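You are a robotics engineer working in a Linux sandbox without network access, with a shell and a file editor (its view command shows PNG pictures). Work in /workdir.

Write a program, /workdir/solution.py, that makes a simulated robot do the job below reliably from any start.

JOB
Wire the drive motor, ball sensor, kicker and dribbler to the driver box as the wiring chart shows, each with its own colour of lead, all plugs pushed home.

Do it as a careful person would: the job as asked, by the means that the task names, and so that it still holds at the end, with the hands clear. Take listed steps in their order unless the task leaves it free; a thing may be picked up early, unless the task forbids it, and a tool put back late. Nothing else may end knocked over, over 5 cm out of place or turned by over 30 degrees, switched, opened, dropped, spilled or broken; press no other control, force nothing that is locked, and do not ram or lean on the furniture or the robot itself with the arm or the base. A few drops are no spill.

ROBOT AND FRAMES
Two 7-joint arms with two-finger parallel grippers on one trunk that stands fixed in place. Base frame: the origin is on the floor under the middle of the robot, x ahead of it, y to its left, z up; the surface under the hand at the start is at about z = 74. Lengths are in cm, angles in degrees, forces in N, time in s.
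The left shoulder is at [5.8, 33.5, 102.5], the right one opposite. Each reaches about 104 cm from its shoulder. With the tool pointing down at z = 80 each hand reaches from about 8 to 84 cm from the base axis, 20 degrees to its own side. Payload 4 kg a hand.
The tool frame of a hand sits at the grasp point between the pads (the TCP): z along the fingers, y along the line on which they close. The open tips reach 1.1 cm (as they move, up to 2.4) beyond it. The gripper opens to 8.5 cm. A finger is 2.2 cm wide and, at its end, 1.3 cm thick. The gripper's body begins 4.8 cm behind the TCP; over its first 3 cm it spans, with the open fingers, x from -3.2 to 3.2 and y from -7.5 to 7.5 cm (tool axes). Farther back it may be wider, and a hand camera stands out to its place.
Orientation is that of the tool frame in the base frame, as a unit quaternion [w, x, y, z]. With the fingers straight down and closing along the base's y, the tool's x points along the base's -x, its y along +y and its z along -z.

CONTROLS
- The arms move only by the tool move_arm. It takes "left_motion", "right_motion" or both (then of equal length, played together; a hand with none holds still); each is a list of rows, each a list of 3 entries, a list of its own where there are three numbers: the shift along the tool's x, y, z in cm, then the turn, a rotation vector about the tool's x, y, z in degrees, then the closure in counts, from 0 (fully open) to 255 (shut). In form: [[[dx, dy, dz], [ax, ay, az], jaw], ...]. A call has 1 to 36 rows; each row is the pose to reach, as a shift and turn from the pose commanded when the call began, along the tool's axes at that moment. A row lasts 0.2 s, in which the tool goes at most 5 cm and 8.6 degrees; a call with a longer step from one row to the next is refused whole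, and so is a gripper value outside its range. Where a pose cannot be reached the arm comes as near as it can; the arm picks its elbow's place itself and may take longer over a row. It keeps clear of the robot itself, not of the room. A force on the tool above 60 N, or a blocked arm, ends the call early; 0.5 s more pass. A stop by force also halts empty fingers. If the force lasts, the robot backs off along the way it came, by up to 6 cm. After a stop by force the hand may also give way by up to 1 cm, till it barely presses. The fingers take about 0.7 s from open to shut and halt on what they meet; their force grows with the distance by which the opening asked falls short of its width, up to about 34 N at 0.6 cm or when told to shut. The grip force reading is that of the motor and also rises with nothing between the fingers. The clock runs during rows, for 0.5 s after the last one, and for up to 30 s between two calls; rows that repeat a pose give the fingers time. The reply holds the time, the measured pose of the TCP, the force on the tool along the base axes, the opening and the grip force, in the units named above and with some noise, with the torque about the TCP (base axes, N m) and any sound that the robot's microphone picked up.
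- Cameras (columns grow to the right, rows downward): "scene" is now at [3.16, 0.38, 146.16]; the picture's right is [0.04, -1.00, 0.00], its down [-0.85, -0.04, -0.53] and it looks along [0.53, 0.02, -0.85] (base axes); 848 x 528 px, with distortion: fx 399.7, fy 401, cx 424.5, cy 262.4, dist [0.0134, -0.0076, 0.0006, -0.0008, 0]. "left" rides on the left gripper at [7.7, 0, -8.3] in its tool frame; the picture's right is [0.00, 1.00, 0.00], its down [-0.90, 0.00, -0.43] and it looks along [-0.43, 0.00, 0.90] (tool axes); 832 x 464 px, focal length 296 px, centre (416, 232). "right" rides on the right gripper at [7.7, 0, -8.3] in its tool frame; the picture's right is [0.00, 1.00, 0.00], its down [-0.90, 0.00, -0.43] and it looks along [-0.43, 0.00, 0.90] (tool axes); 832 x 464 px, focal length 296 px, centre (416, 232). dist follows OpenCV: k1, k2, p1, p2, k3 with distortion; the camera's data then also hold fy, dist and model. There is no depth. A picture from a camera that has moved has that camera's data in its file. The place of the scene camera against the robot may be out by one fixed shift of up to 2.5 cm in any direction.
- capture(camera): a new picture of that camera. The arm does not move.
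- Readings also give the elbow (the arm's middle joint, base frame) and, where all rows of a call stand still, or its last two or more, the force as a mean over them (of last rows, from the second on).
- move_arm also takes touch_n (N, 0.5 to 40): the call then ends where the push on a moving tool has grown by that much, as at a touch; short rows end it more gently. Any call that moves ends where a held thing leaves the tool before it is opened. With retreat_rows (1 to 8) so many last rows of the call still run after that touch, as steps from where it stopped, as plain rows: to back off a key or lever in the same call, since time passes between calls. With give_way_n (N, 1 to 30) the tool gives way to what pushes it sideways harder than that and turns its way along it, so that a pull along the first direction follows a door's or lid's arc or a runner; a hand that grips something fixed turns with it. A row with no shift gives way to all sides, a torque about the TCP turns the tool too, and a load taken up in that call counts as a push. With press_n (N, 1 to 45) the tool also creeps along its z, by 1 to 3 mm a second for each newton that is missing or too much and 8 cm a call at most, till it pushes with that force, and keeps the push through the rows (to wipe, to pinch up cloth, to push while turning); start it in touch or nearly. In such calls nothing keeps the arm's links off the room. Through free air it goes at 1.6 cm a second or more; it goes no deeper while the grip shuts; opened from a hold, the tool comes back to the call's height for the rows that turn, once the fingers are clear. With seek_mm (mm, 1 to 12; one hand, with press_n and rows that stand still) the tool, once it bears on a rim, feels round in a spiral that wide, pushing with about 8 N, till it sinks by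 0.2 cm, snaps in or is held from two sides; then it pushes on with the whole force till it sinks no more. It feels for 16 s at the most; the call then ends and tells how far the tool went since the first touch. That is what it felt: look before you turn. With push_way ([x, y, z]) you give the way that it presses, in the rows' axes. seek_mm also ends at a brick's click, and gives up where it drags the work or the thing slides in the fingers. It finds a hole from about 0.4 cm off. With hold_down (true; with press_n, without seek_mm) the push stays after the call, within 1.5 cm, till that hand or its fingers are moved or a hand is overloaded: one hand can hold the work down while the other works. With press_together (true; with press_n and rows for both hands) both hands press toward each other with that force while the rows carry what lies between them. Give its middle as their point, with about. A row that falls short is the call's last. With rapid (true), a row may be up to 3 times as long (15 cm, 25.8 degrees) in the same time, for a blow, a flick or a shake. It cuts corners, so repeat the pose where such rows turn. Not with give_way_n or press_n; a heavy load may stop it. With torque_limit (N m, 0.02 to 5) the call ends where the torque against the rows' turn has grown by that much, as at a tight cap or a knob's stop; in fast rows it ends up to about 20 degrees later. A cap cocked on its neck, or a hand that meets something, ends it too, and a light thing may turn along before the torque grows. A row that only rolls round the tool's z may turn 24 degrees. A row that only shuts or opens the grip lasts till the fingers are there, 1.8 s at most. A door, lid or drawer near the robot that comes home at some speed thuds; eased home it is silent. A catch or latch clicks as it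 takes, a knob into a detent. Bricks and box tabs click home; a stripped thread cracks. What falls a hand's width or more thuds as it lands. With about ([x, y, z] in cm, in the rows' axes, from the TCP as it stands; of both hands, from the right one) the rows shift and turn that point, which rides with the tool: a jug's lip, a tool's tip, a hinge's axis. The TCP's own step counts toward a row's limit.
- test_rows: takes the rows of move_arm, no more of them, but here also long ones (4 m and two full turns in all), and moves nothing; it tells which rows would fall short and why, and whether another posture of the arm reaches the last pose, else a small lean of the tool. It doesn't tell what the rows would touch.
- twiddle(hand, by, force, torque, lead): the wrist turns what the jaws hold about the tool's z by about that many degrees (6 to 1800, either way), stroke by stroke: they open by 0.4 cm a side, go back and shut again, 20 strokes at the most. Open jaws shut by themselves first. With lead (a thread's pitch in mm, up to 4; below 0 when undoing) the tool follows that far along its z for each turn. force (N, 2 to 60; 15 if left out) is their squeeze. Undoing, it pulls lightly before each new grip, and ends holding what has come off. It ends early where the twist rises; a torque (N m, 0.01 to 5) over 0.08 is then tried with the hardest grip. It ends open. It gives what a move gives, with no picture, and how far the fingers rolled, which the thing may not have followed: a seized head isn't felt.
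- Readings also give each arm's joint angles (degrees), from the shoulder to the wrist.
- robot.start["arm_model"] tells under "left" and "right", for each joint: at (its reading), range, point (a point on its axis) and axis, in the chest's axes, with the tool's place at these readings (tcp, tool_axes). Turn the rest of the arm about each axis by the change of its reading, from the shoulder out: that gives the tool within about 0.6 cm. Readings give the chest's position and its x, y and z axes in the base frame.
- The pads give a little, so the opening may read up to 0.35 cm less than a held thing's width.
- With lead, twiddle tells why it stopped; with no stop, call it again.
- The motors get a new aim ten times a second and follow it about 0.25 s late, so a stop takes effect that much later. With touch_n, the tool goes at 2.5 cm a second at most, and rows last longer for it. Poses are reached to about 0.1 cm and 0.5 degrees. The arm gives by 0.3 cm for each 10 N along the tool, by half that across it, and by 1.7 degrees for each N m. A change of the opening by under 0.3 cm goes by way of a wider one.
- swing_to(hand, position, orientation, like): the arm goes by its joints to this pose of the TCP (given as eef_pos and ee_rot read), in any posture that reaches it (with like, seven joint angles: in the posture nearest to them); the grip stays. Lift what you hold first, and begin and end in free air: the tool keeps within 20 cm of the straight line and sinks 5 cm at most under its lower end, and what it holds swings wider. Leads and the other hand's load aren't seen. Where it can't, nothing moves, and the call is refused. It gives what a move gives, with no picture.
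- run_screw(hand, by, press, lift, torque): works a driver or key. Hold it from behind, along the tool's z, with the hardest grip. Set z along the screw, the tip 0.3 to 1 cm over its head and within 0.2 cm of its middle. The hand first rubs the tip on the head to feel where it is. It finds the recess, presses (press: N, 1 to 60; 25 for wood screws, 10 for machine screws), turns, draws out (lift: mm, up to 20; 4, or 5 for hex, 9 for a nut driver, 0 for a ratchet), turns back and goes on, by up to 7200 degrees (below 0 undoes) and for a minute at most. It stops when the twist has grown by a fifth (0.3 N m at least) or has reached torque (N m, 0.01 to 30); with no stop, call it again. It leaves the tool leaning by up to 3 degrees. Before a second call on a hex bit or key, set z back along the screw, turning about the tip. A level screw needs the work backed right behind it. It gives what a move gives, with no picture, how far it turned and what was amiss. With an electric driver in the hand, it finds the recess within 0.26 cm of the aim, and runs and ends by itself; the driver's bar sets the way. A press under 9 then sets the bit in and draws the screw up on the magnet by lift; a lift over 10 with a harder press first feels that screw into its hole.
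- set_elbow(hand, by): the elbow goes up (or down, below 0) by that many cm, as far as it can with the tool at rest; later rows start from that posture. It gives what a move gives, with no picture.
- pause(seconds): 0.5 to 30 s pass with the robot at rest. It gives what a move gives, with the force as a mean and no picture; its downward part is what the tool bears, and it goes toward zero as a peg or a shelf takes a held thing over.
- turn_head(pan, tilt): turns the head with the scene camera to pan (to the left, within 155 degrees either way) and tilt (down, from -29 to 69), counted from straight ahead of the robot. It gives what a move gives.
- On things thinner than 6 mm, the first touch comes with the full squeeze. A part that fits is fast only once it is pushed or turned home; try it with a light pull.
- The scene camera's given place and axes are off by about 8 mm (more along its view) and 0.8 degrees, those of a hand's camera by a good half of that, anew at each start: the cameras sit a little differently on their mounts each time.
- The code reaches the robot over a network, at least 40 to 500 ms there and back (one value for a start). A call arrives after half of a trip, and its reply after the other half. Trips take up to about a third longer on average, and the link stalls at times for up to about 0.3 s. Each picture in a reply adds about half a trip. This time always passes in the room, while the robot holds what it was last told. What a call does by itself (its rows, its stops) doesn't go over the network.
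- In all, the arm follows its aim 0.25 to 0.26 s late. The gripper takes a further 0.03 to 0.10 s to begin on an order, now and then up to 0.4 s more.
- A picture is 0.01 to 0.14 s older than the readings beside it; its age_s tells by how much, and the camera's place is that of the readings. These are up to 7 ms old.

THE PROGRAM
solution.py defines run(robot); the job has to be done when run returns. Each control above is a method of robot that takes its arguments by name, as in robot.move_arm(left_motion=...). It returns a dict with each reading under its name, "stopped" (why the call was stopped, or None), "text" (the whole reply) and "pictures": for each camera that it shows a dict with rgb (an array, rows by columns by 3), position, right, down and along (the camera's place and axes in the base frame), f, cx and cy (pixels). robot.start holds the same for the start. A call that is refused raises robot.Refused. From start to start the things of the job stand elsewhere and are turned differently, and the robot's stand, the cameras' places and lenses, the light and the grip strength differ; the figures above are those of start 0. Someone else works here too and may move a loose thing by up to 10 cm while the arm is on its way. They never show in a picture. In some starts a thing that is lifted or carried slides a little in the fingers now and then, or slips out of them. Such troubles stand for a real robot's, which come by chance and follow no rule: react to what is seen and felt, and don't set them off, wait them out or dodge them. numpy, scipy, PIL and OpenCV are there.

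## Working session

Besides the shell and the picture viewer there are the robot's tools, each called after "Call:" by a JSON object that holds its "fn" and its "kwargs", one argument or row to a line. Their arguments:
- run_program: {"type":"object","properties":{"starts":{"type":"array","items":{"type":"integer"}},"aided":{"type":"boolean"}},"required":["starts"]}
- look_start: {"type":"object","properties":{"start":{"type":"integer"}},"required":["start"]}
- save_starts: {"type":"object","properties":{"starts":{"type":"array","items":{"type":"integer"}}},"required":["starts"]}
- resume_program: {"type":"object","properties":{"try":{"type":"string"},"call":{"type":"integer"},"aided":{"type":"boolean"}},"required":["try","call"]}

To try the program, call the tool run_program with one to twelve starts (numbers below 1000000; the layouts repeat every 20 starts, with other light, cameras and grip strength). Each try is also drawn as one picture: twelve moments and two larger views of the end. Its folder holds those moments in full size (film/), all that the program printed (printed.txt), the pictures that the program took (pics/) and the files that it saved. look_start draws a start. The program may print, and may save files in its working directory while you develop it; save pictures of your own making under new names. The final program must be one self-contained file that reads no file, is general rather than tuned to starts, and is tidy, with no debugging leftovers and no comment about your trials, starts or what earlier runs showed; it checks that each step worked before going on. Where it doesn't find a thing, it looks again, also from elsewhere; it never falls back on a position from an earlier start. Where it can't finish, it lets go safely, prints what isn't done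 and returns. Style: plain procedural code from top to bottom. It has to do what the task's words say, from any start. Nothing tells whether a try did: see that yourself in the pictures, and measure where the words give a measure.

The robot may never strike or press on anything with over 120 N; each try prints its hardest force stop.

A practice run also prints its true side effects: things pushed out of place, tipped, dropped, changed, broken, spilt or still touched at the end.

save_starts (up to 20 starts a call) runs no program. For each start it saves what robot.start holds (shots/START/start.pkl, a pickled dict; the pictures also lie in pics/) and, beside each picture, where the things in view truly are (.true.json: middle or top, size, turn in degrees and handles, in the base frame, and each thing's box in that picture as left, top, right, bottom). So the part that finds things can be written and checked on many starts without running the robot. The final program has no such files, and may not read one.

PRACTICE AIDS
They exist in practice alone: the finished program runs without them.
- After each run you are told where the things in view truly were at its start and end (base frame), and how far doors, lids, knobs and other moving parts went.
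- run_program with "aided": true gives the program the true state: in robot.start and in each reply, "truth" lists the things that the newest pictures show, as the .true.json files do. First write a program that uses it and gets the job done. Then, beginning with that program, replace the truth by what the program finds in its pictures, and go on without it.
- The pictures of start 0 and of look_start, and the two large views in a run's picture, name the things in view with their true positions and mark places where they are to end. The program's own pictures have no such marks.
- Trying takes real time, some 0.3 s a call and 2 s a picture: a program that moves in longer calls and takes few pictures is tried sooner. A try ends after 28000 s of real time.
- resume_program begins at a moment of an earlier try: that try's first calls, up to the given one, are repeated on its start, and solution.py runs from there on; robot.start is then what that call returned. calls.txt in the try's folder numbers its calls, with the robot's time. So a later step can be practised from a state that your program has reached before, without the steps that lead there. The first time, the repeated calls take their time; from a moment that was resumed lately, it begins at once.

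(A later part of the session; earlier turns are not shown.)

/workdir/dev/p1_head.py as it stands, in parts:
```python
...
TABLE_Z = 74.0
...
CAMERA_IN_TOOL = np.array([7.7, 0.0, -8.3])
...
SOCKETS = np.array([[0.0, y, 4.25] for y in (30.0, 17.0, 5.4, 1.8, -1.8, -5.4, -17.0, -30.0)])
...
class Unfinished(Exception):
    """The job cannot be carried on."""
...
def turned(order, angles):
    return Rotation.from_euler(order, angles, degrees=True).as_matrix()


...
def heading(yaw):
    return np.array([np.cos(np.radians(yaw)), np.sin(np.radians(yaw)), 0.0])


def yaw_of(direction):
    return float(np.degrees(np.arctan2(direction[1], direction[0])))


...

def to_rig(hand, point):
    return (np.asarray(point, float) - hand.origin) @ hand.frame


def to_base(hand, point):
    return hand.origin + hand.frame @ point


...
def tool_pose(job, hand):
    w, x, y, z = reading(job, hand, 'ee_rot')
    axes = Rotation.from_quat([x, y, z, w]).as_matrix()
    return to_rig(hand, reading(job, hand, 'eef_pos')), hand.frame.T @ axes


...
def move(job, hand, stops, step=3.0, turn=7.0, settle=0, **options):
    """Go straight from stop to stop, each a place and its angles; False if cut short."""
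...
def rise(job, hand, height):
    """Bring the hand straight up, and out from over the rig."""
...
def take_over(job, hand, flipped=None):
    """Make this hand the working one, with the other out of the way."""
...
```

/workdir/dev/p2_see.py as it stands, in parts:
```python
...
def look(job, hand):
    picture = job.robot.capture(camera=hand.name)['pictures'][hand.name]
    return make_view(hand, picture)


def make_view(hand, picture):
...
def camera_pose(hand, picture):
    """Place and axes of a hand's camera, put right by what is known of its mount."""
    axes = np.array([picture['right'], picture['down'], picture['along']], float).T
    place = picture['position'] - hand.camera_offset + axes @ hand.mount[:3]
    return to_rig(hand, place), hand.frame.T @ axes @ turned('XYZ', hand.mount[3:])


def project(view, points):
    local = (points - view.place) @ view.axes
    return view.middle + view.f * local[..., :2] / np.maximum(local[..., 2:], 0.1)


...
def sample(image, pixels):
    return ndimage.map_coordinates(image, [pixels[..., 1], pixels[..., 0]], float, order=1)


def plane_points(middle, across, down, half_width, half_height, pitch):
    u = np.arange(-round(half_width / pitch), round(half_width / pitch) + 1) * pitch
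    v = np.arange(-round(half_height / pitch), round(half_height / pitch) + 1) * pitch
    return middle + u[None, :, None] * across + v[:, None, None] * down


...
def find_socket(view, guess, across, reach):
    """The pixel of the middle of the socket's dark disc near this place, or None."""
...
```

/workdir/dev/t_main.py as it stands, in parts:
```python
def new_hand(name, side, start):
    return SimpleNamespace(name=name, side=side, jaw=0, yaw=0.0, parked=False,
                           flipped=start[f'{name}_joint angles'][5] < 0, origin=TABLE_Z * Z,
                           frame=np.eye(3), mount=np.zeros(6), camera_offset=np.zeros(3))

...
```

```bash
cd /workdir && cat dev/p2_see.py && cat dev/t_main.py dev/hook.py dev/mont.py
```

```text
# ---------------------------------------------------------------- pictures

def look(job, hand):
    picture = job.robot.capture(camera=hand.name)['pictures'][hand.name]
    return make_view(hand, picture)


def make_view(hand, picture):
    rgb = picture['rgb'].astype(np.float32)
    pixels = rgb[::4, ::4].reshape(-1, 3)
    level = pixels.mean(1)
    grey = (level > np.median(level)) & (np.ptp(pixels, axis=1) < 0.3 * level)
    if grey.sum() > 100:
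        rgb /= np.median(pixels[grey] / level[grey, None], axis=0)
    view = SimpleNamespace(picture=picture, rgb=rgb, grey=rgb.mean(2), f=picture['f'],
                           middle=np.array([picture['cx'], picture['cy']]) - 0.5)
    view.place, view.axes = camera_pose(hand, picture)
    hue = cv2.cvtColor(rgb, cv2.COLOR_RGB2HSV)[..., 0]
    saturation = np.ptp(rgb, axis=2) / (rgb.max(2) + 10)
    view.masks = {colour: (np.abs(wrapped(hue - HUE[colour])) < 18)
                  & (saturation > LEAST_SATURATION[colour]) for colour in HUE}
    view.masks['yellow'] &= hue > 41.5 - 10 * (saturation - 0.38)       # the wood is browner
    view.leads = np.any(list(view.masks.values()), axis=0)
    return view


def camera_pose(hand, picture):
    """Place and axes of a hand's camera, put right by what is known of its mount."""
    axes = np.array([picture['right'], picture['down'], picture['along']], float).T
    place = picture['position'] - hand.camera_offset + axes @ hand.mount[:3]
    return to_rig(hand, place), hand.frame.T @ axes @ turned('XYZ', hand.mount[3:])


def project(view, points):
    local = (points - view.place) @ view.axes
    return view.middle + view.f * local[..., :2] / np.maximum(local[..., 2:], 0.1)


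def in_picture(view, pixels, margin=0):
    limit = np.array(view.grey.shape[::-1]) - 1 - margin
    return np.all((pixels >= margin) & (pixels <= limit), axis=-1)


def sample(image, pixels):
    return ndimage.map_coordinates(image, [pixels[..., 1], pixels[..., 0]], float, order=1)


def plane_points(middle, across, down, half_width, half_height, pitch):
    u = np.arange(-round(half_width / pitch), round(half_width / pitch) + 1) * pitch
    v = np.arange(-round(half_height / pitch), round(half_height / pitch) + 1) * pitch
    return middle + u[None, :, None] * across + v[:, None, None] * down


# ---------------------------------------------------------------- finding the rig

def find_socket(view, guess, across, reach):
    """The pixel of the middle of the socket's dark disc near this place, or None."""
    grid = plane_points(guess, across, Z, reach + 1.1, reach + 1.1, 0.05)
    radius = np.linalg.norm(plane_points(np.zeros(3), X, Y, 1.1, 1.1, 0.05), axis=2)
    disc = np.where(radius > SOCKET_RADIUS, 1.0, 0.3 * (np.abs(radius - 0.3) < 0.08))
    patch = sample(view.grey, project(view, grid))
    match = cv2.matchTemplate(patch.astype(np.float32), disc.astype(np.float32),
                              cv2.TM_CCOEFF_NORMED)
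    _, likeness, _, (column, row) = cv2.minMaxLoc(match)
    middle = grid[row + len(disc) // 2, column + len(disc) // 2]
    if likeness < 0.75 or not in_picture(view, project(view, middle), 15):
        return None
    spokes = ring(0, 1, 48)[:, 1:]
    terms = np.c_[spokes, np.ones(len(spokes))]
    rays = (spokes @ [across, Z])[:, None] * np.linspace(0.5, 1.0, 26)[:, None]
    for _ in range(3):
        shade = sample(view.grey, project(view, middle + rays))
        dark, light = np.median(shade[:, :4]), np.median(shade[:, -3:])
        if light - dark < 8:
            return None
        rim = 1.01 - 0.02 * np.clip((shade - dark) / (light - dark), 0, 1).sum(1)
        circle = np.linalg.lstsq(terms, rim, rcond=None)[0]
        middle = middle + circle[:2] @ [across, Z]
    is_round = np.std(rim - terms @ circle) < 0.04 and abs(circle[2] - SOCKET_RADIUS) < 0.1
    return project(view, middle) if is_round else None


def find_rig(view):
    """Origin and yaw, in the view's frame, at which the row of sockets shows, or None."""
    shade = np.log(view.grey + 10)
    spots = np.clip(ndimage.gaussian_filter(shade, 6) - ndimage.gaussian_filter(shade, 2), 0, 0.25)
    places = plane_points(np.array([58.0, 0, SOCKETS[0, 2]]), Y, X, 25, 18, 0.3)
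    guesses = []
    for yaw in np.arange(-25, 25.1, 0.6):
        score = sum(sample(spots, project(view, places + offset))
                    for offset in SOCKETS[:, 1:2] * heading(yaw + 90))
        for _ in range(2):
            row, column = np.unravel_index(score.argmax(), score.shape)
            guesses.append((score[row, column], yaw, places[row, column] * [1, 1, 0]))
            score[max(row - 4, 0):row + 5, max(column - 4, 0):column + 5] = 0
    best, most = None, 5
    for _, yaw, origin in sorted(guesses, key=lambda guess: -guess[0])[:20]:
        count = sum(find_socket(view, origin + turned('Z', yaw) @ socket, heading(yaw + 90), 0.6)
                    is not None for socket in SOCKETS)
        if count > most:
            best, most = (origin, yaw), count
    return best


def locate_rig(job):
    for place, lean in (([34, 8, 26], 30), ([30, 20, 32], 28), ([40, 4, 24], 35)):
        for hand in job.hands:
            take_over(job, hand)
            move(job, hand, [(np.array(place) * [1, hand.side, 1], (0, lean, 0))], settle=1)
            found = find_rig(look(job, hand))
            if found:
                origin = to_base(hand, found[0])
                for each in job.hands:
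                    each.origin, each.frame = origin, turned('Z', found[1])
                return
    raise Unfinished('the sockets were not found')


def fit_mount(hand, views, reach):
    """Fit the camera's mount and the rig's frame to the sockets seen; gives the miss in pixels."""
    seen = [(view, socket, pixel) for view in views for socket in SOCKETS
            if (pixel := find_socket(view, socket, Y, reach)) is not None]
    if len(seen) < 16:
        return np.inf

    def misses(values):
        hand.mount, hand.origin, hand.frame = values[:6], values[6:9], turned('Z', values[9])
        for view in views:
            view.place, view.axes = camera_pose(hand, view.picture)
        return np.concatenate([project(view, socket) - pixel for view, socket, pixel in seen]
                              + [0.1 * values[:6]])

    start = np.r_[hand.mount, hand.origin, yaw_of(hand.frame[:, 0])]
    fitted = least_squares(misses, start, loss='soft_l1', f_scale=0.3).x
    return float(np.median(np.abs(misses(fitted))))


def calibrate(job, hand):
    """Show the sockets to a hand's camera from several sides; gives the views."""
    take_over(job, hand)
    poses = (([-16, 14, 22], 0, 22), ([-11, 24, 12], 0, 30), ([-9, 18, 16], 0, 0),
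             ([-10, 8, 11], -38, 18), ([-10, 8, 11], 38, 18), ([-9, 3, 10], 0, 35))
    views, offsets = [], []
    for lift in (0, 3):
        for place, yaw, lean in poses:
            goal = np.array(place) * [1, hand.side, 1] + lift * (Z - X)
            move(job, hand, [(goal, (yaw * hand.side, lean, 0))], settle=2)
            views.append(look(job, hand))
            tcp, axes = tool_pose(job, hand)
            offsets.append(views[-1].picture['position'] - to_base(hand, tcp + axes @ CAMERA_IN_TOOL))
        hand.camera_offset = np.mean(offsets, axis=0)
        fit_mount(hand, views, 1.6)
        miss = fit_mount(hand, views, 0.4)
        print(f'{hand.name} camera set on the sockets to {miss:.2f} px')
        note('mount', hand.mount, hand.origin, yaw_of(hand.frame[:, 0]), hand.camera_offset)
        if miss < 0.4:
            return views
    raise Unfinished(f'the {hand.name} camera does not show the sockets well enough')


# ---------------------------------------------------------------- reading the chart

def inked_span(ink, axis):
    profile = ndimage.uniform_filter1d(ink.max(axis), 3)
    return np.flatnonzero(profile > 0.45 * profile.max())


def lettering(ink, last_letter=False):
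    """A line of print cut out tightly and brought to one size, ready to be compared."""
    ink = np.clip(ink - np.percentile(ink, 30), 0, None)
    rows, columns = inked_span(ink, 1), inked_span(ink, 0)
    if len(rows) < 3 or len(columns) < 3:
        return np.zeros(64 * 16)
    if last_letter:
        columns = columns[np.diff(columns, prepend=0)[1:].argmax() + 1:]
    cut = ink[rows[0]:rows[-1] + 1, columns[0]:columns[-1] + 1]
    cut = ndimage.gaussian_filter(cv2.resize(cut, (64, 16), interpolation=cv2.INTER_AREA), 0.8)
    cut = cut.ravel() - cut.mean()
    return cut / (np.linalg.norm(cut) + 1e-9)


def socket_label(views, socket):
    """What is printed over a socket, from the view that shows it largest."""
    half_width, height, half_height = (1.0, 1.7, 0.8) if socket in PORTS else (4.0, 1.5, 0.6)
    grid = plane_points(SOCKETS[socket] + height * Z, -Y, -Z, half_width, half_height, 0.04)

    def size(view):
        corners = project(view, grid[[0, 0, -1, -1], [0, -1, -1, 0]])
        clear = in_picture(view, corners).all() and corners[:, 1].max() < FINGER_ROW + 10
        return clear * cv2.contourArea(corners.astype(np.float32))

    view = max(views, key=size)
    return lettering(-sample(view.grey, project(view, grid)))


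def chart_field(view, fields, pixel, port):
    """The white print in the chart's dark field at this pixel, or None."""
    number = fields[int(pixel[1]), int(pixel[0])] if in_picture(view, pixel) else 0
    if not number:
        return None
    hull = cv2.convexHull(np.argwhere(fields == number)[:, ::-1].astype(np.int32))[:, 0]
    slant = hull @ np.array([[1, -1, -1, 1], [2, 2, -2, -2]])       # the picture is upside down
    corners = hull[slant.argmax(0)].astype(np.float32)
    area = cv2.contourArea(corners)
    if area < 300 or area < 0.85 * cv2.contourArea(hull) or hull[:, 1].max() > FINGER_ROW + 25:
        return None
    warp = cv2.getPerspectiveTransform(corners, np.float32([[0, 0], [240, 0], [240, 64], [0, 64]]))
    return lettering(cv2.warpPerspective(view.grey, warp, (240, 64))[8:-8, 7:-7], port)


def chart_rows(view):
    """For each colour of line on the chart, the print at its left and at its right end."""
    rows = {}
    for colour in HUE:
        blobs, _ = ndimage.label(view.masks[colour])
        for number, box in enumerate(ndimage.find_objects(blobs), 1):
            if box[1].stop - box[1].start < 40 or colour in rows:
                continue
            pixels = np.argwhere(blobs == number)[:, ::-1].astype(float)
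            middle = pixels.mean(0)
            along = np.linalg.svd(pixels - middle, full_matrices=False)[2][0]
            along *= np.sign(along[0])
            run = (pixels - middle) @ along
            paper = np.percentile(sample(view.grey, pixels + [0, 0.12 * np.ptp(run)]), 80)
            fields, _ = ndimage.label(ndimage.binary_opening(ndimage.binary_fill_holes(
                (view.grey < 0.5 * paper) & ~view.leads), np.ones((5, 5))))
            name = chart_field(view, fields, middle + along * (run.max() + 6), False)
            port = chart_field(view, fields, middle + along * (run.min() - 6), True)
            if name is not None and port is not None:
                rows[colour] = name, port
    return rows


def match_labels(printed, labels):
    """Which label each print is, or None unless each is clearly most like its own."""
    likeness = np.array(printed) @ np.array(labels).T
    order = linear_sum_assignment(-likeness)[1]
    note('likeness', likeness)
    clear = (order == likeness.argmax(1)).all() and likeness.max(1).min() > 0.4
    return order if clear else None


def read_chart(job, views):
    """The device's and the port's socket for each colour, by the words on chart and boxes."""
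    labels = [socket_label(views, socket) for socket in range(len(SOCKETS))]
    for place, lean in (([-8, 8, 21], 58), ([-14, 14, 24], 55), ([-4, 2, 20], 62)):
        for hand in sorted(job.hands, key=lambda hand: hand.parked):
            take_over(job, hand)
            rise(job, hand, 18)
            move(job, hand, [(np.array(place) * [1, hand.side, 1], (0, lean, 0))], settle=1)
            rows = chart_rows(look(job, hand))
            move(job, hand, [([-16, place[1] * hand.side, 26], (0, 10, 0))])
            if len(rows) < len(HUE):
                continue
            devices = match_labels([row[0] for row in rows.values()], [labels[s] for s in DEVICES])
            ports = match_labels([row[1] for row in rows.values()], [labels[s] for s in PORTS])
            if devices is not None and ports is not None:
                return {colour: sorted((DEVICES[device], PORTS[port]))
                        for colour, device, port in zip(rows, devices, ports)}
    raise Unfinished('the wiring chart could not be read')


def new_hand(name, side, start):
    return SimpleNamespace(name=name, side=side, jaw=0, yaw=0.0, parked=False,
                           flipped=start[f'{name}_joint angles'][5] < 0, origin=TABLE_Z * Z,
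                           frame=np.eye(3), mount=np.zeros(6), camera_offset=np.zeros(3))

def run(robot):
    hands = [new_hand('left', 1, robot.start), new_hand('right', -1, robot.start)]
    job = SimpleNamespace(robot=robot, now=robot.start, hands=hands)
    for hand in hands:
        park(job, hand, True)
        note(hand.name, job.now['time'], reading(job, hand, 'joint angles'), reading(job, hand, 'elbow'))
    locate_rig(job)
    views = [view for hand in hands for view in calibrate(job, hand)]
    try:
        print(read_chart(job, views))
    except Unfinished as e:
        print(e)
    hand = hands[1]
    take_over(job, hand)
    move(job, hand, [([-20, -8, 38], (0, 0, 0))], settle=1)
    look(job, hand)
    note(hand.name, job.now['time'], reading(job, hand, 'joint angles'), reading(job, hand, 'elbow'))


# ---- development only
import pickle as _pickle, time as _time
_log = []
def note(*a):
    print('  #', *[np.round(v, 2).tolist() if isinstance(v, (np.ndarray, float, np.floating)) else v for v in a])
class _Rec:
    def __init__(self, robot):
        self._r = robot; self.start = robot.start; self.Refused = robot.Refused; self.n = 0
    def __getattr__(self, name):
        def call(**kw):
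            self.n += 1
            try:
                r = getattr(self._r, name)(**kw)
            except self._r.Refused as e:
                _log.append((name, kw, str(e))); print('  # refused', self.n, name, e); raise
            s = dict(r); s['pictures'] = {c: dict(p, rgb=cv2.imencode('.png', p['rgb'])[1]) for c, p in r.get('pictures', {}).items()}
            _log.append((name, kw, s))
            if r.get('stopped'): print('  # stopped', self.n, r['stopped'][:110])
            if name == 'capture': print('  # pic', sum(l[0] == 'capture' for l in _log) - 1, 'call', self.n)
            return r
        return call
_run = run
def run(robot):
    t = _time.time()
    try:
        _run(_Rec(robot))
    finally:
        _pickle.dump(({k: v for k, v in robot.start.items() if k != 'pictures'}, _log), open('log.pkl', 'wb'))
        print('  # wall', round(_time.time() - t), 'cpu', round(_time.process_time()))
import sys,pickle,glob
from PIL import Image, ImageDraw
def load(f):
    if f.endswith('.pkl'):
        r=pickle.load(open(f,'rb')); return Image.fromarray(list(r['pictures'].values())[0]['rgb'])
    return Image.open(f).convert('RGB')
def mont(fs,out='v/a.png',cols=2,scale=1.0,crop=None):
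    ims=[load(f) for f in fs]
    if crop: ims=[i.crop(crop) for i in ims]
    ims=[i.resize((int(i.width*scale),int(i.height*scale)),Image.LANCZOS) for i in ims]
    w=max(i.width for i in ims); h=max(i.height for i in ims)
    W=Image.new('RGB',(cols*w,((len(ims)+cols-1)//cols)*h))
    for k,i in enumerate(ims):
        ImageDraw.Draw(i).text((3,3),'/'.join(fs[k].split('/')[-3:]),fill=(255,255,0)); W.paste(i,((k%cols)*w,(k//cols)*h))
    W.save(out)
if __name__=='__main__':
    a=sys.argv[1:]; crop=None
    if ',' in a[2]: crop=tuple(map(int,a.pop(2).split(',')))
    mont(a[2:],cols=int(a[0]),scale=float(a[1]),crop=crop)
```

```bash
cd /workdir && ls runs/007_start3 runs/007_start3/pics | head -60; cat runs/007_start3/printed.txt; cat runs/007_start13/printed.txt; ls shots/0 shots/0/pics; nproc; free -g
```

```text
runs/007_start3:
calls.txt
film
film.png
log.pkl
pics
printed.txt
solution.py

runs/007_start3/pics:
000_left.json
000_left.png
000_right.json
000_right.png
000_scene.json
000_scene.png
008_left.json
008_left.png
011_left.json
011_left.png
013_left.json
013_left.png
015_left.json
015_left.png
018_left.json
018_left.png
020_left.json
020_left.png
023_left.json
023_left.png
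025_left.json
025_left.png
028_left.json
028_left.png
030_left.json
030_left.png
032_left.json
032_left.png
035_left.json
035_left.png
037_left.json
037_left.png
044_right.json
044_right.png
047_right.json
047_right.png
049_right.json
049_right.png
052_right.json
052_right.png
054_right.json
054_right.png
057_right.json
057_right.png
059_right.json
059_right.png
062_right.json
062_right.png
064_right.json
064_right.png
  # left 19.4 [-87.6, 46.0, -119.6, 96.9, -139.6, -105.6, -28.9] [5.85, 63.05, 132.03]
  # right 35.3 [-87.9, 45.8, -119.5, 96.9, -139.6, -105.4, -28.5] [5.4, -62.49, 132.06]
  # pic 0 call 6
  # pic 1 call 8
  # pic 2 call 10
  # pic 3 call 12
  # pic 4 call 14
  # pic 5 call 16
  # pic 6 call 18
left camera set on the sockets to inf px
  # mount [0.0, 0.0, 0.0, 0.0, 0.0, 0.0] [65.2, -11.7, 74.0] -2.8 [0.11, 0.02, 0.0]
  # pic 7 call 20
  # pic 8 call 22
  # pic 9 call 24
  # pic 10 call 26
  # pic 11 call 28
  # pic 12 call 30
left camera set on the sockets to 0.10 px
  # mount [0.18, 0.39, 1.69, 0.58, 0.44, 0.01] [64.01, -9.97, 74.0] 0.07 [0.11, 0.03, 0.01]
  # pic 13 call 35
  # pic 14 call 37
  # pic 15 call 39
  # pic 16 call 41
  # pic 17 call 43
  # pic 18 call 45
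right camera set on the sockets to inf px
  # mount [-0.45, 4.15, -1.7, 0.0, 3.01, -1.48] [66.24, -10.67, 77.3] 1.19 [-0.09, -0.03, -0.07]
  # pic 19 call 47
  # pic 20 call 49
  # pic 21 call 51
  # pic 22 call 53
  # pic 23 call 55
  # pic 24 call 57
right camera set on the sockets to 0.33 px
  # mount [-0.68, 6.38, -3.31, -0.28, 2.11, -1.48] [66.29, -11.39, 80.06] 1.87 [-0.09, -0.02, -0.07]
  # pic 25 call 60
  # likeness [[0.88, 0.11, 0.08, 0.11], [0.16, 0.22, 0.26, 0.07], [0.23, 0.18, 0.12, -0.09], [0.1, -0.14, -0.11, -0.07]]
  # likeness [[0.24, 0.78, 0.44, 0.17], [-0.01, -0.14, 0.03, 0.88], [0.84, 0.23, 0.05, 0.08], [-0.02, 0.2, 0.13, 0.25]]
  # pic 26 call 65
  # pic 27 call 68
  # pic 28 call 73
  # likeness [[0.8, 0.12, 0.06, 0.11], [0.12, 0.23, 0.25, 0.07], [0.16, 0.19, 0.12, -0.14], [0.12, -0.17, -0.14, -0.08]]
  # likeness [[0.38, 0.86, 0.42, 0.1], [-0.04, -0.17, -0.03, 0.81], [0.85, 0.27, 0.07, 0.17], [-0.08, 0.12, 0.08, 0.28]]
  # pic 29 call 76
  # likeness [[0.82, 0.12, 0.04, 0.05], [0.18, 0.18, 0.23, 0.07], [0.17, 0.15, 0.07, -0.12], [0.29, -0.1, -0.11, 0.8]]
  # likeness [[0.24, 0.83, 0.45, 0.12], [0.02, -0.09, 0.03, 0.89], [0.85, 0.23, 0.05, 0.12], [-0.17, -0.25, -0.18, -0.36]]
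  # pic 30 call 81
the wiring chart could not be read
  # pic 31 call 86
  # right 180.2 [-20.4, 32.6, -81.2, 61.1, -145.7, -109.4, -44.2] [26.32, -41.71, 138.33]
  # wall 179 cpu 17
  # left 20.8 [-87.9, 45.8, -119.6, 97.0, -139.6, -105.4, -28.5] [5.55, 63.14, 132.07]
  # refused 4 swing_to it found no way there; nothing moved
  # right 27.5 [-99.9, 31.0, -108.1, 96.8, 29.4, 93.3, 170.9] [1.28, -53.83, 138.94]
  # pic 0 call 7
  # pic 1 call 9
  # pic 2 call 11
  # pic 3 call 13
  # pic 4 call 15
  # pic 5 call 17
  # pic 6 call 19
left camera set on the sockets to 0.07 px
  # mount [-0.18, -0.08, -1.15, 0.04, -0.3, -0.37] [48.94, 4.98, 74.08] -0.08 [0.17, 0.07, -0.02]
  # pic 7 call 24
  # pic 8 call 26
  # pic 9 call 28
  # pic 10 call 30
  # pic 11 call 32
  # pic 12 call 34
right camera set on the sockets to 0.06 px
  # mount [-0.11, -0.38, -0.5, 0.11, 0.04, 0.56] [48.97, 4.97, 74.04] 0.0 [-0.11, -0.07, -0.09]
  # pic 13 call 37
  # pic 14 call 42
  # pic 15 call 45
  # pic 16 call 50
  # pic 17 call 53
  # pic 18 call 58
  # likeness [[0.77, 0.02, 0.14, 0.25], [0.1, 0.7, 0.18, 0.15], [0.12, 0.07, 0.91, -0.05], [0.3, 0.12, -0.01, 0.71]]
  # likeness [[0.44, 0.6, 0.27, 0.18], [0.06, -0.19, -0.1, 0.85], [0.84, 0.19, -0.01, 0.02], [0.21, 0.49, 0.7, 0.37]]
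{'red': [0, 3], 'yellow': [1, 5], 'blue': [2, 6], 'green': [4, 7]}
  # pic 19 call 63
  # right 173.8 [2.7, 20.9, -72.3, 82.2, 20.1, 91.1, 106.5] [20.41, -33.25, 142.17]
  # wall 159 cpu 13
shots/0:
pics
start.pkl

shots/0/pics:
000_left.json
000_left.png
000_left.true.json
000_right.json
000_right.png
000_right.true.json
000_scene.json
000_scene.png
000_scene.true.json
2
               total        used        free      shared  buff/cache   available
Mem:               3           0           3           0           0           3
Swap:              0           0           0
```

View /workdir/start0/pics/000_scene.png

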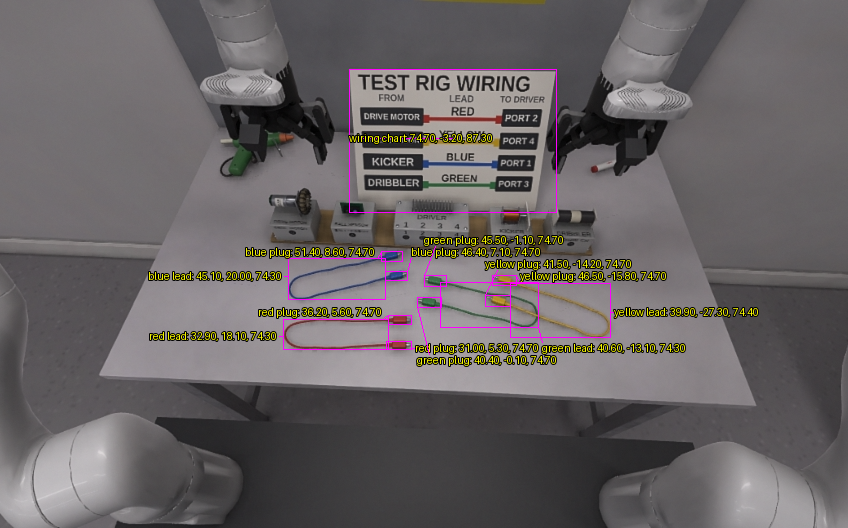

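```bash
cd /workdir && ls runs/007_start3/pics/*.png | wc -l; P=($(ls runs/007_start3/pics/*.png | tail -n +4)); python3 dev/mont.py 2 1.0 ${P[0]} ${P[1]} ${P[2]} ${P[3]} ${P[4]} ${P[6]}; cp v/a.png v/b.png;  P=($(ls runs/007_start13/pics/*.png | tail -n +4)); python3 dev/mont.py 2 1.0 ${P[13]} ${P[14]} ${P[15]} ${P[16]} ${P[18]} ${P[19]}
```

```text
35
```

View /workdir/v/b.png

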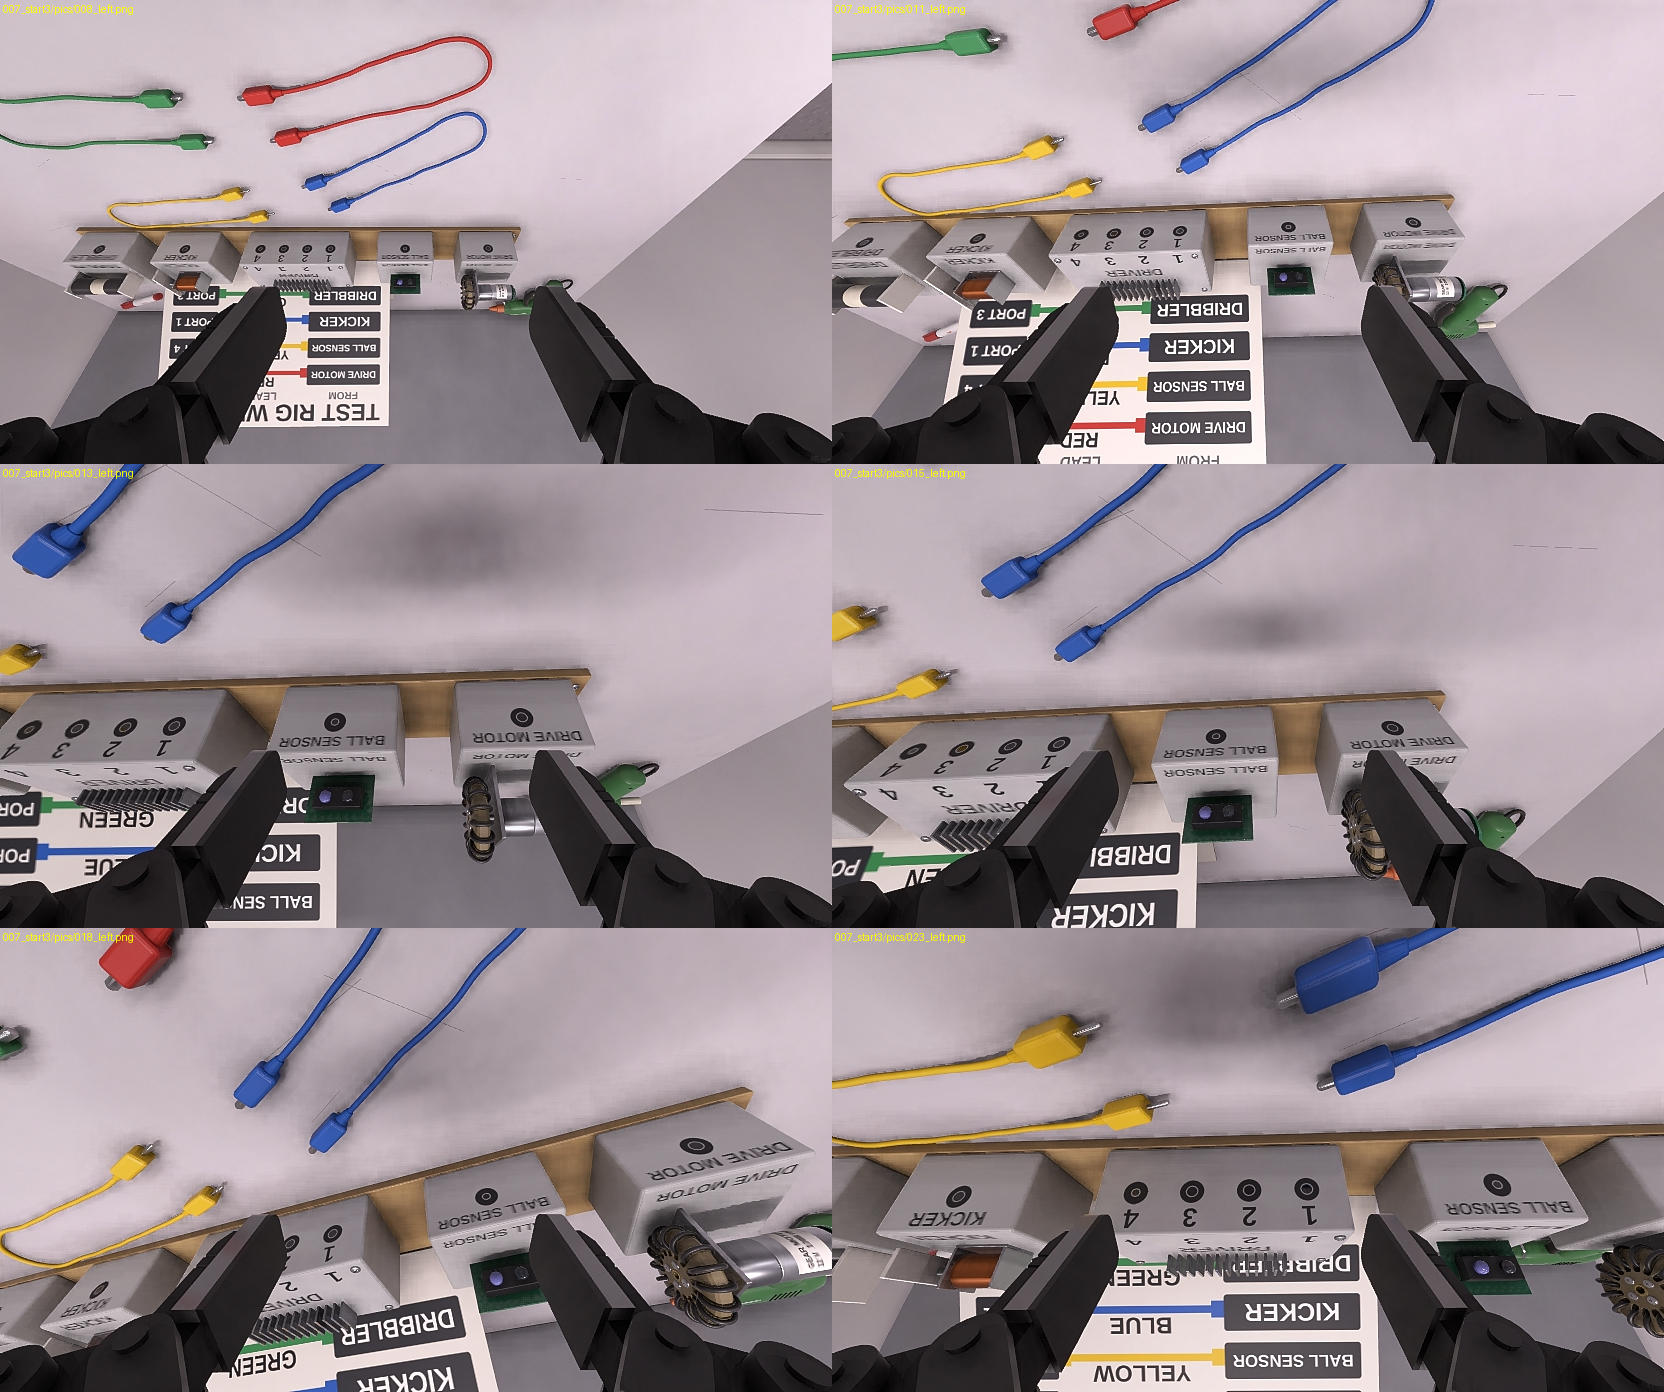

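View /workdir/v/a.png

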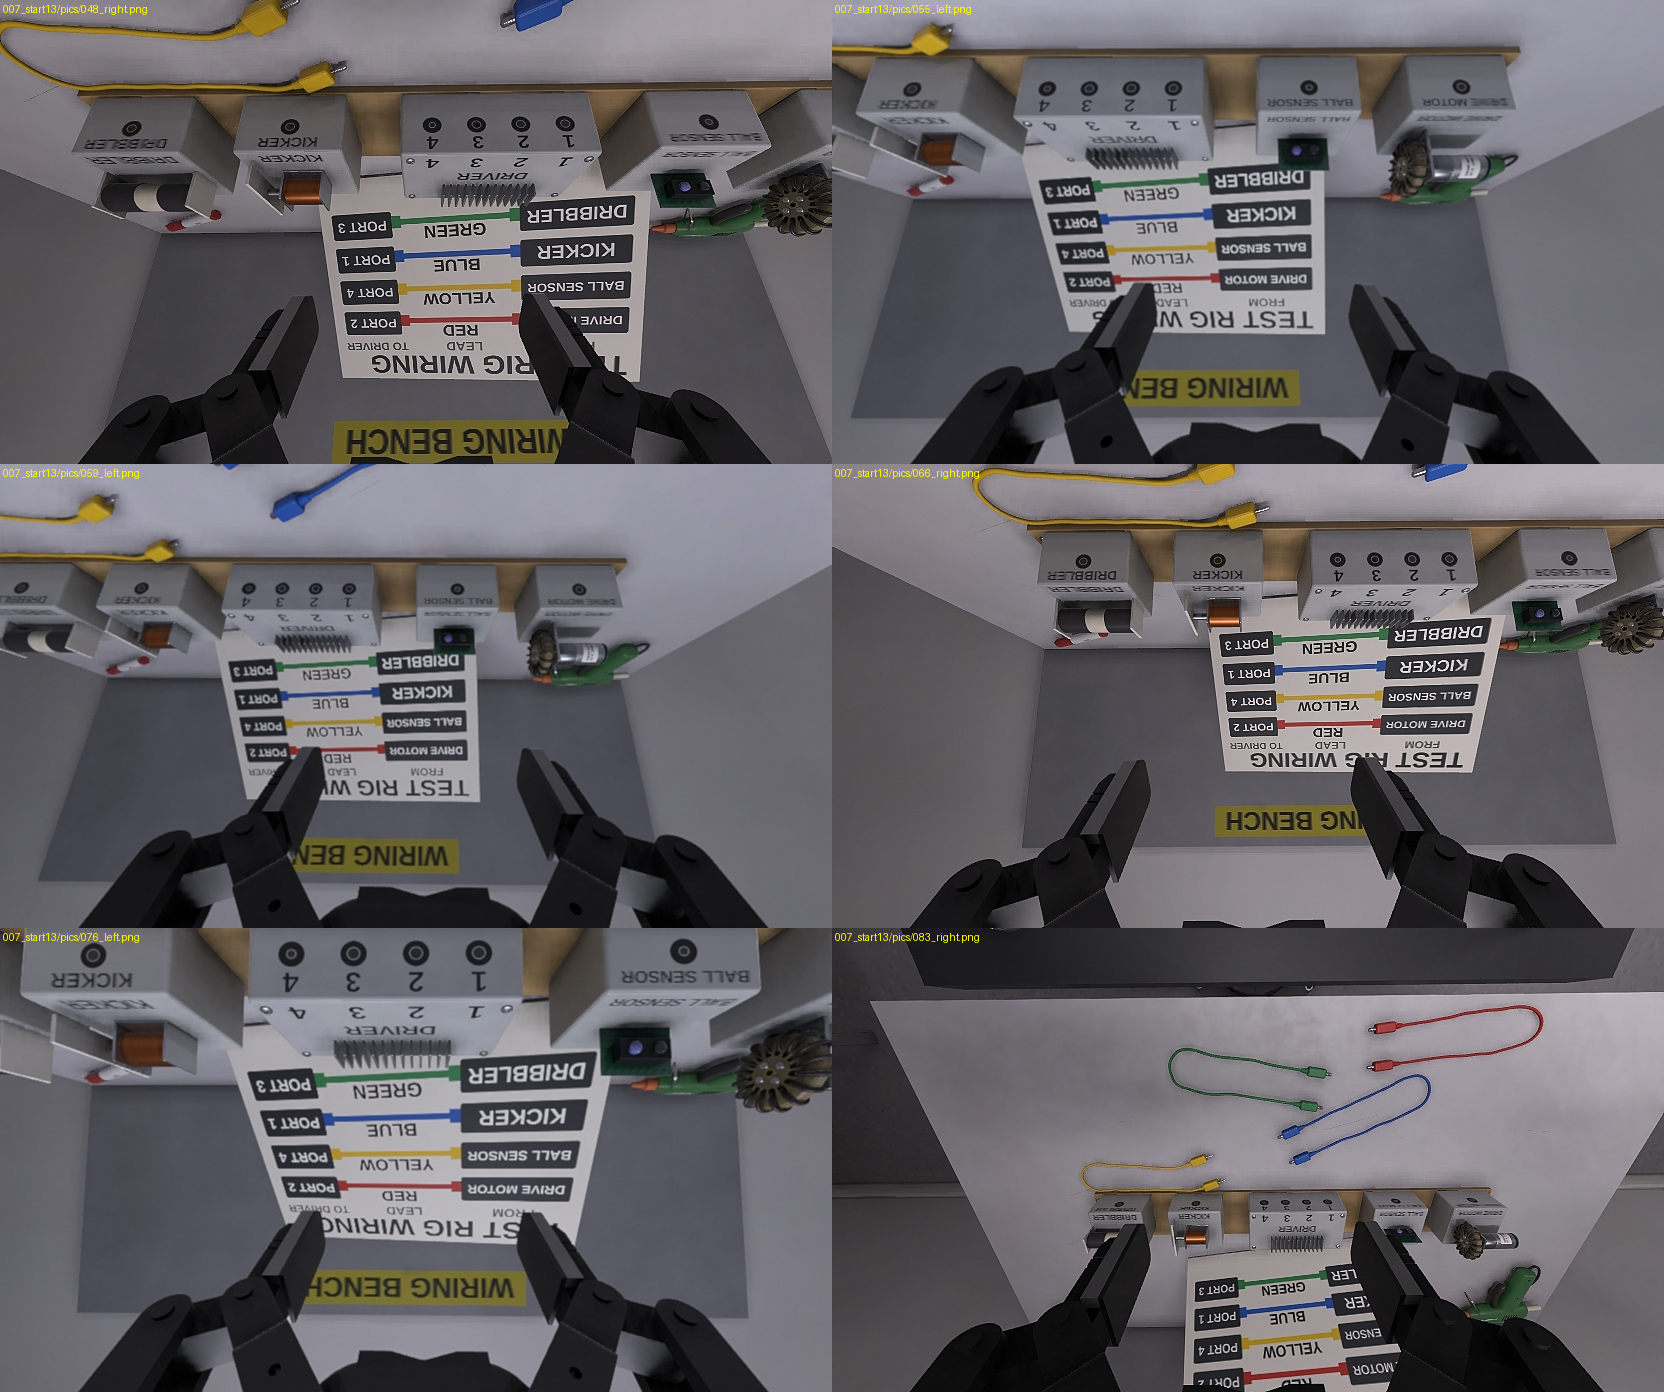

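```bash
cd /workdir && python3 - <<'EOF'
import re
s=open('dev/p2_see.py').read()
a=s.index('def find_rig(view):'); b=s.index('# ---------------------------------------------------------------- reading the chart')
new='''def find_sockets(view, reach, origin=np.zeros(3), yaw=0.0):
    """Each socket that shows within reach of its expected place, with its pixel."""
    pixels = [find_socket(view, origin + turned('Z', yaw) @ socket, heading(yaw + 90), reach)
              for socket in SOCKETS]
    return [(socket, pixel) for socket, pixel in zip(SOCKETS, pixels) if pixel is not None]


def find_rig(view):
    """Origin and yaw, in the view's frame, at which the row of sockets shows, or None."""
    shade = np.log(view.grey + 10)
    spots = np.clip(ndimage.gaussian_filter(shade, 6) - ndimage.gaussian_filter(shade, 2), 0, 0.25)
    places = plane_points(np.array([58.0, 0, SOCKETS[0, 2]]), Y, X, 25, 18, 0.3)
    guesses = []
    for yaw in np.arange(-25, 25.1, 0.6):
        score = sum(sample(spots, project(view, places + offset))
                    for offset in SOCKETS[:, 1:2] * heading(yaw + 90))
        for _ in range(2):
            row, column = np.unravel_index(score.argmax(), score.shape)
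            guesses.append((score[row, column], yaw, places[row, column] * [1, 1, 0]))
            score[max(row - 4, 0):row + 5, max(column - 4, 0):column + 5] = 0
    for _, yaw, origin in sorted(guesses, key=lambda guess: -guess[0])[:20]:
        view.sockets = find_sockets(view, 1.4, origin, yaw)
        if len(view.sockets) >= 6:
            return origin, yaw
    return None


def fit_mount(hand, views):
    """Fit the camera's mount and the rig's frame to the sockets seen; gives the miss in pixels."""
    def misses(values):
        hand.mount, hand.origin, hand.frame = values[:6], values[6:9], turned('Z', values[9])
        for view in views:
            view.place, view.axes = camera_pose(hand, view.picture)
        return np.concatenate([project(view, socket) - pixel
                               for view in views for socket, pixel in view.sockets]
                              + [0.1 * values[:6], [0.2 * (values[8] - TABLE_Z)]])

    start = np.r_[hand.mount, hand.origin, yaw_of(hand.frame[:, 0])]
    fitted = least_squares(misses, start, loss='soft_l1', f_scale=0.3).x
    return float(np.median(np.abs(misses(fitted))))


def calibrate(job, hand):
    """Find the rig, and show its sockets to a hand's camera from several sides; gives the views."""
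    mirror = np.array([1, hand.side, 1])
    for far_place, far_lean in (([34, 8, 26], 30), ([30, 18, 30], 28), ([40, 0, 24], 35)):
        take_over(job, hand)
        rise(job, hand, 24)
        hand.origin, hand.frame, hand.mount = TABLE_Z * Z, np.eye(3), np.zeros(6)
        move(job, hand, [(far_place * mirror, (0, far_lean, 0))], settle=2)
        tcp, axes = tool_pose(job, hand)
        picture = job.robot.capture(camera=hand.name)['pictures'][hand.name]
        hand.camera_offset = picture['position'] - to_base(hand, tcp + axes @ CAMERA_IN_TOOL)
        views = [make_view(hand, picture)]
        found = find_rig(views[0])
        if not found:
            continue
        hand.origin, hand.frame = to_base(hand, found[0]), turned('Z', found[1])
        if fit_mount(hand, views) > 0.5:
            continue
        for place, yaw, lean in (([-16, 14, 22], 0, 22), ([-11, 24, 13], 0, 30),
                                 ([-9, 18, 16], 0, 0), ([-10, 8, 12], -38, 18),
                                 ([-10, 8, 12], 38, 18), ([-9, 3, 11], 0, 35)):
            move(job, hand, [(place * mirror, (yaw * hand.side, lean, 0))], settle=2)
            views.append(look(job, hand))
            views[-1].sockets = find_sockets(views[-1], 1.2)
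            fit_mount(hand, views)
        for view in views:
            view.sockets = find_sockets(view, 0.3)
        if sum(len(view.sockets) for view in views) >= 22:
            miss = fit_mount(hand, views)
            print(f'{hand.name} camera set on the sockets to {miss:.2f} px')
            note('mount', hand.mount, hand.origin, yaw_of(hand.frame[:, 0]), hand.camera_offset, [len(v.sockets) for v in views])
            if miss < 0.25:
                return views
    raise Unfinished(f'the {hand.name} camera does not show the sockets well enough')


'''
s=s[:a]+new+s[b:]
open('dev/p2_see.py','w').write(s)
EOF
cat > dev/off.py <<'EOF'
import pickle, sys, os, glob
os.chdir('/workdir')
def note(*a):
    import numpy as np
    print('  #', *[np.round(v, 2).tolist() if isinstance(v, (np.ndarray, float, np.floating)) else v for v in a])
for f in sorted(glob.glob('dev/p[0-9]_*.py')):
    exec(compile(open(f).read(), f, 'exec'))
np.set_printoptions(precision=2, suppress=True, linewidth=160)
def load(run):
    start, log = pickle.load(open(f'runs/{run}/log.pkl', 'rb'))
    pics = []; last = start
    for n, (name, kw, r) in enumerate(log, 1):
        if isinstance(r, str): continue
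        if name == 'capture':
            p = dict(r['pictures'][kw['camera']]); p['rgb'] = cv2.imdecode(p['rgb'], 1)
            pics.append(SimpleNamespace(call=n, cam=kw['camera'], pic=p, now=last, truth=r.get('truth')))
        elif 'left_eef_pos' in r: last = r
    return start, log, pics
EOF
cat > /tmp/t1.py <<'EOF'
exec(open('/workdir/dev/off.py').read())
import time
for run in ('007_start3','007_start13'):
    start,log,pics=load(run)
    hand=new_hand('left',1,start)
    job=SimpleNamespace(now=pics[0].now)
    tcp,axes=tool_pose(job,hand)
    hand.camera_offset=pics[0].pic['position']-to_base(hand,tcp+axes@CAMERA_IN_TOOL)
    t=time.time()
    views=[make_view(hand,pics[0].pic)]
    f=find_rig(views[0]); print(f,len(views[0].sockets),time.time()-t)
    hand.origin, hand.frame = to_base(hand, f[0]), turned('Z', f[1])
    print(fit_mount(hand,views),hand.mount,hand.origin,yaw_of(hand.frame[:,0]),hand.camera_offset)
    for p in pics[1:7]:
        views.append(make_view(hand,p.pic)); views[-1].sockets=find_sockets(views[-1],1.2)
        job.now=p.now; tcp,axes=tool_pose(job,hand)
        print(len(views[-1].sockets),round(fit_mount(hand,views),2),hand.mount,hand.origin,round(yaw_of(hand.frame[:,0]),2), p.pic['position']-to_base(hand,tcp+axes@CAMERA_IN_TOOL))
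    for v in views: v.sockets=find_sockets(v,0.3)
    print([len(v.sockets) for v in views],fit_mount(hand,views),hand.mount,hand.origin,time.time()-t)
EOF
python3 /tmp/t1.py
```

```text
Traceback (most recent call last):
  File "/tmp/t1.py", line 5, in <module>
    hand=new_hand('left',1,start)
         ^^^^^^^^
NameError: name 'new_hand' is not defined
```

```bash
cd /workdir && python3 - <<'EOF'
s=open('dev/p1_head.py').read()
s=s.replace('''def to_rig(hand, point):''','''def new_hand(name, side, start):
    return SimpleNamespace(name=name, side=side, jaw=0, yaw=0.0, parked=False,
                           flipped=start[f'{name}_joint angles'][5] < 0, origin=TABLE_Z * Z,
                           frame=np.eye(3), mount=np.zeros(6), camera_offset=np.zeros(3))


def to_rig(hand, point):''')
open('dev/p1_head.py','w').write(s)
EOF
python3 /tmp/t1.py
```

```text
(array([ 65.5, -11.7,   0. ]), np.float64(-3.9999999999999503)) 7 1.9997859001159668
0.0181784534649978 [-0.   -0.49  0.34  0.4   0.17  0.24] [ 62.36 -10.4   74.15] -0.3246323001487216 [0.13 0.06 0.01]
8 0.02 [ 0.33 -0.13  0.84  0.18  0.59 -0.09] [63.22 -9.7  74.34] 0.25 [-0.62 -0.44 -0.18]
6 0.02 [-0.01  0.41  1.72  0.65  0.41  0.04] [ 63.98 -10.18  73.96] 0.03 [-0.75  0.45  0.38]
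6 0.02 [-0.31  0.48  1.72  0.67  0.38  0.06] [ 64.   -10.5   74.01] 0.0 [ 0.09  0.34 -0.08]
4 0.05 [0.19 0.42 1.72 0.65 0.4  0.03] [ 64.   -10.    73.98] 0.03 [ 0.11 -0.46  0.05]
5 0.06 [0.19 0.4  1.71 0.63 0.41 0.02] [63.99 -9.99 73.98] 0.06 [0.12 0.01 0.02]
6 0.08 [ 0.18  0.43  1.67  0.62  0.44 -0.  ] [64.   -9.99 74.02] 0.09 [ 0.12  0.01 -0.04]
[8, 8, 6, 6, 4, 5, 6] 0.07626187931259665 [ 0.18  0.43  1.67  0.62  0.44 -0.  ] [64.   -9.99 74.02] 3.5846710205078125
(array([49.6,  5.7,  0. ]), np.float64(-0.39999999999994174)) 8 1.9996516704559326
0.015138790205327268 [-0.    0.34 -0.23 -0.19 -0.26 -0.39] [50.08  5.19 73.9 ] -0.025564908656119843 [0.16 0.08 0.09]
8 0.02 [ 0.04 -0.11 -1.25  0.13 -0.2  -0.44] [48.83  5.25 73.95] 0.05 [ 1.4   0.04 -0.09]
7 0.05 [-0.22 -0.18 -1.31  0.05 -0.24 -0.43] [48.77  4.97 73.99] 0.04 [ 0.24  0.33 -0.03]
5 0.06 [-0.66 -0.29 -1.21 -0.06 -0.15 -0.51] [48.84  4.57 73.89] 0.15 [0.15 0.52 0.06]
5 0.05 [-0.19 -0.11 -1.17 -0.06 -0.17 -0.48] [48.98  5.05 74.  ] 0.11 [ 0.02 -0.39 -0.13]
6 0.06 [-0.21 -0.05 -1.15  0.07 -0.23 -0.42] [48.97  4.98 73.97] 0.01 [ 0.17  0.12 -0.02]
7 0.07 [-0.18 -0.05 -1.16  0.08 -0.29 -0.39] [48.95  4.98 73.97] -0.05 [ 0.19  0.04 -0.01]
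[8, 8, 7, 5, 5, 6, 7] 0.07135503002200494 [-0.18 -0.05 -1.16  0.08 -0.29 -0.39] [48.95  4.98 73.97] 3.245208978652954
```

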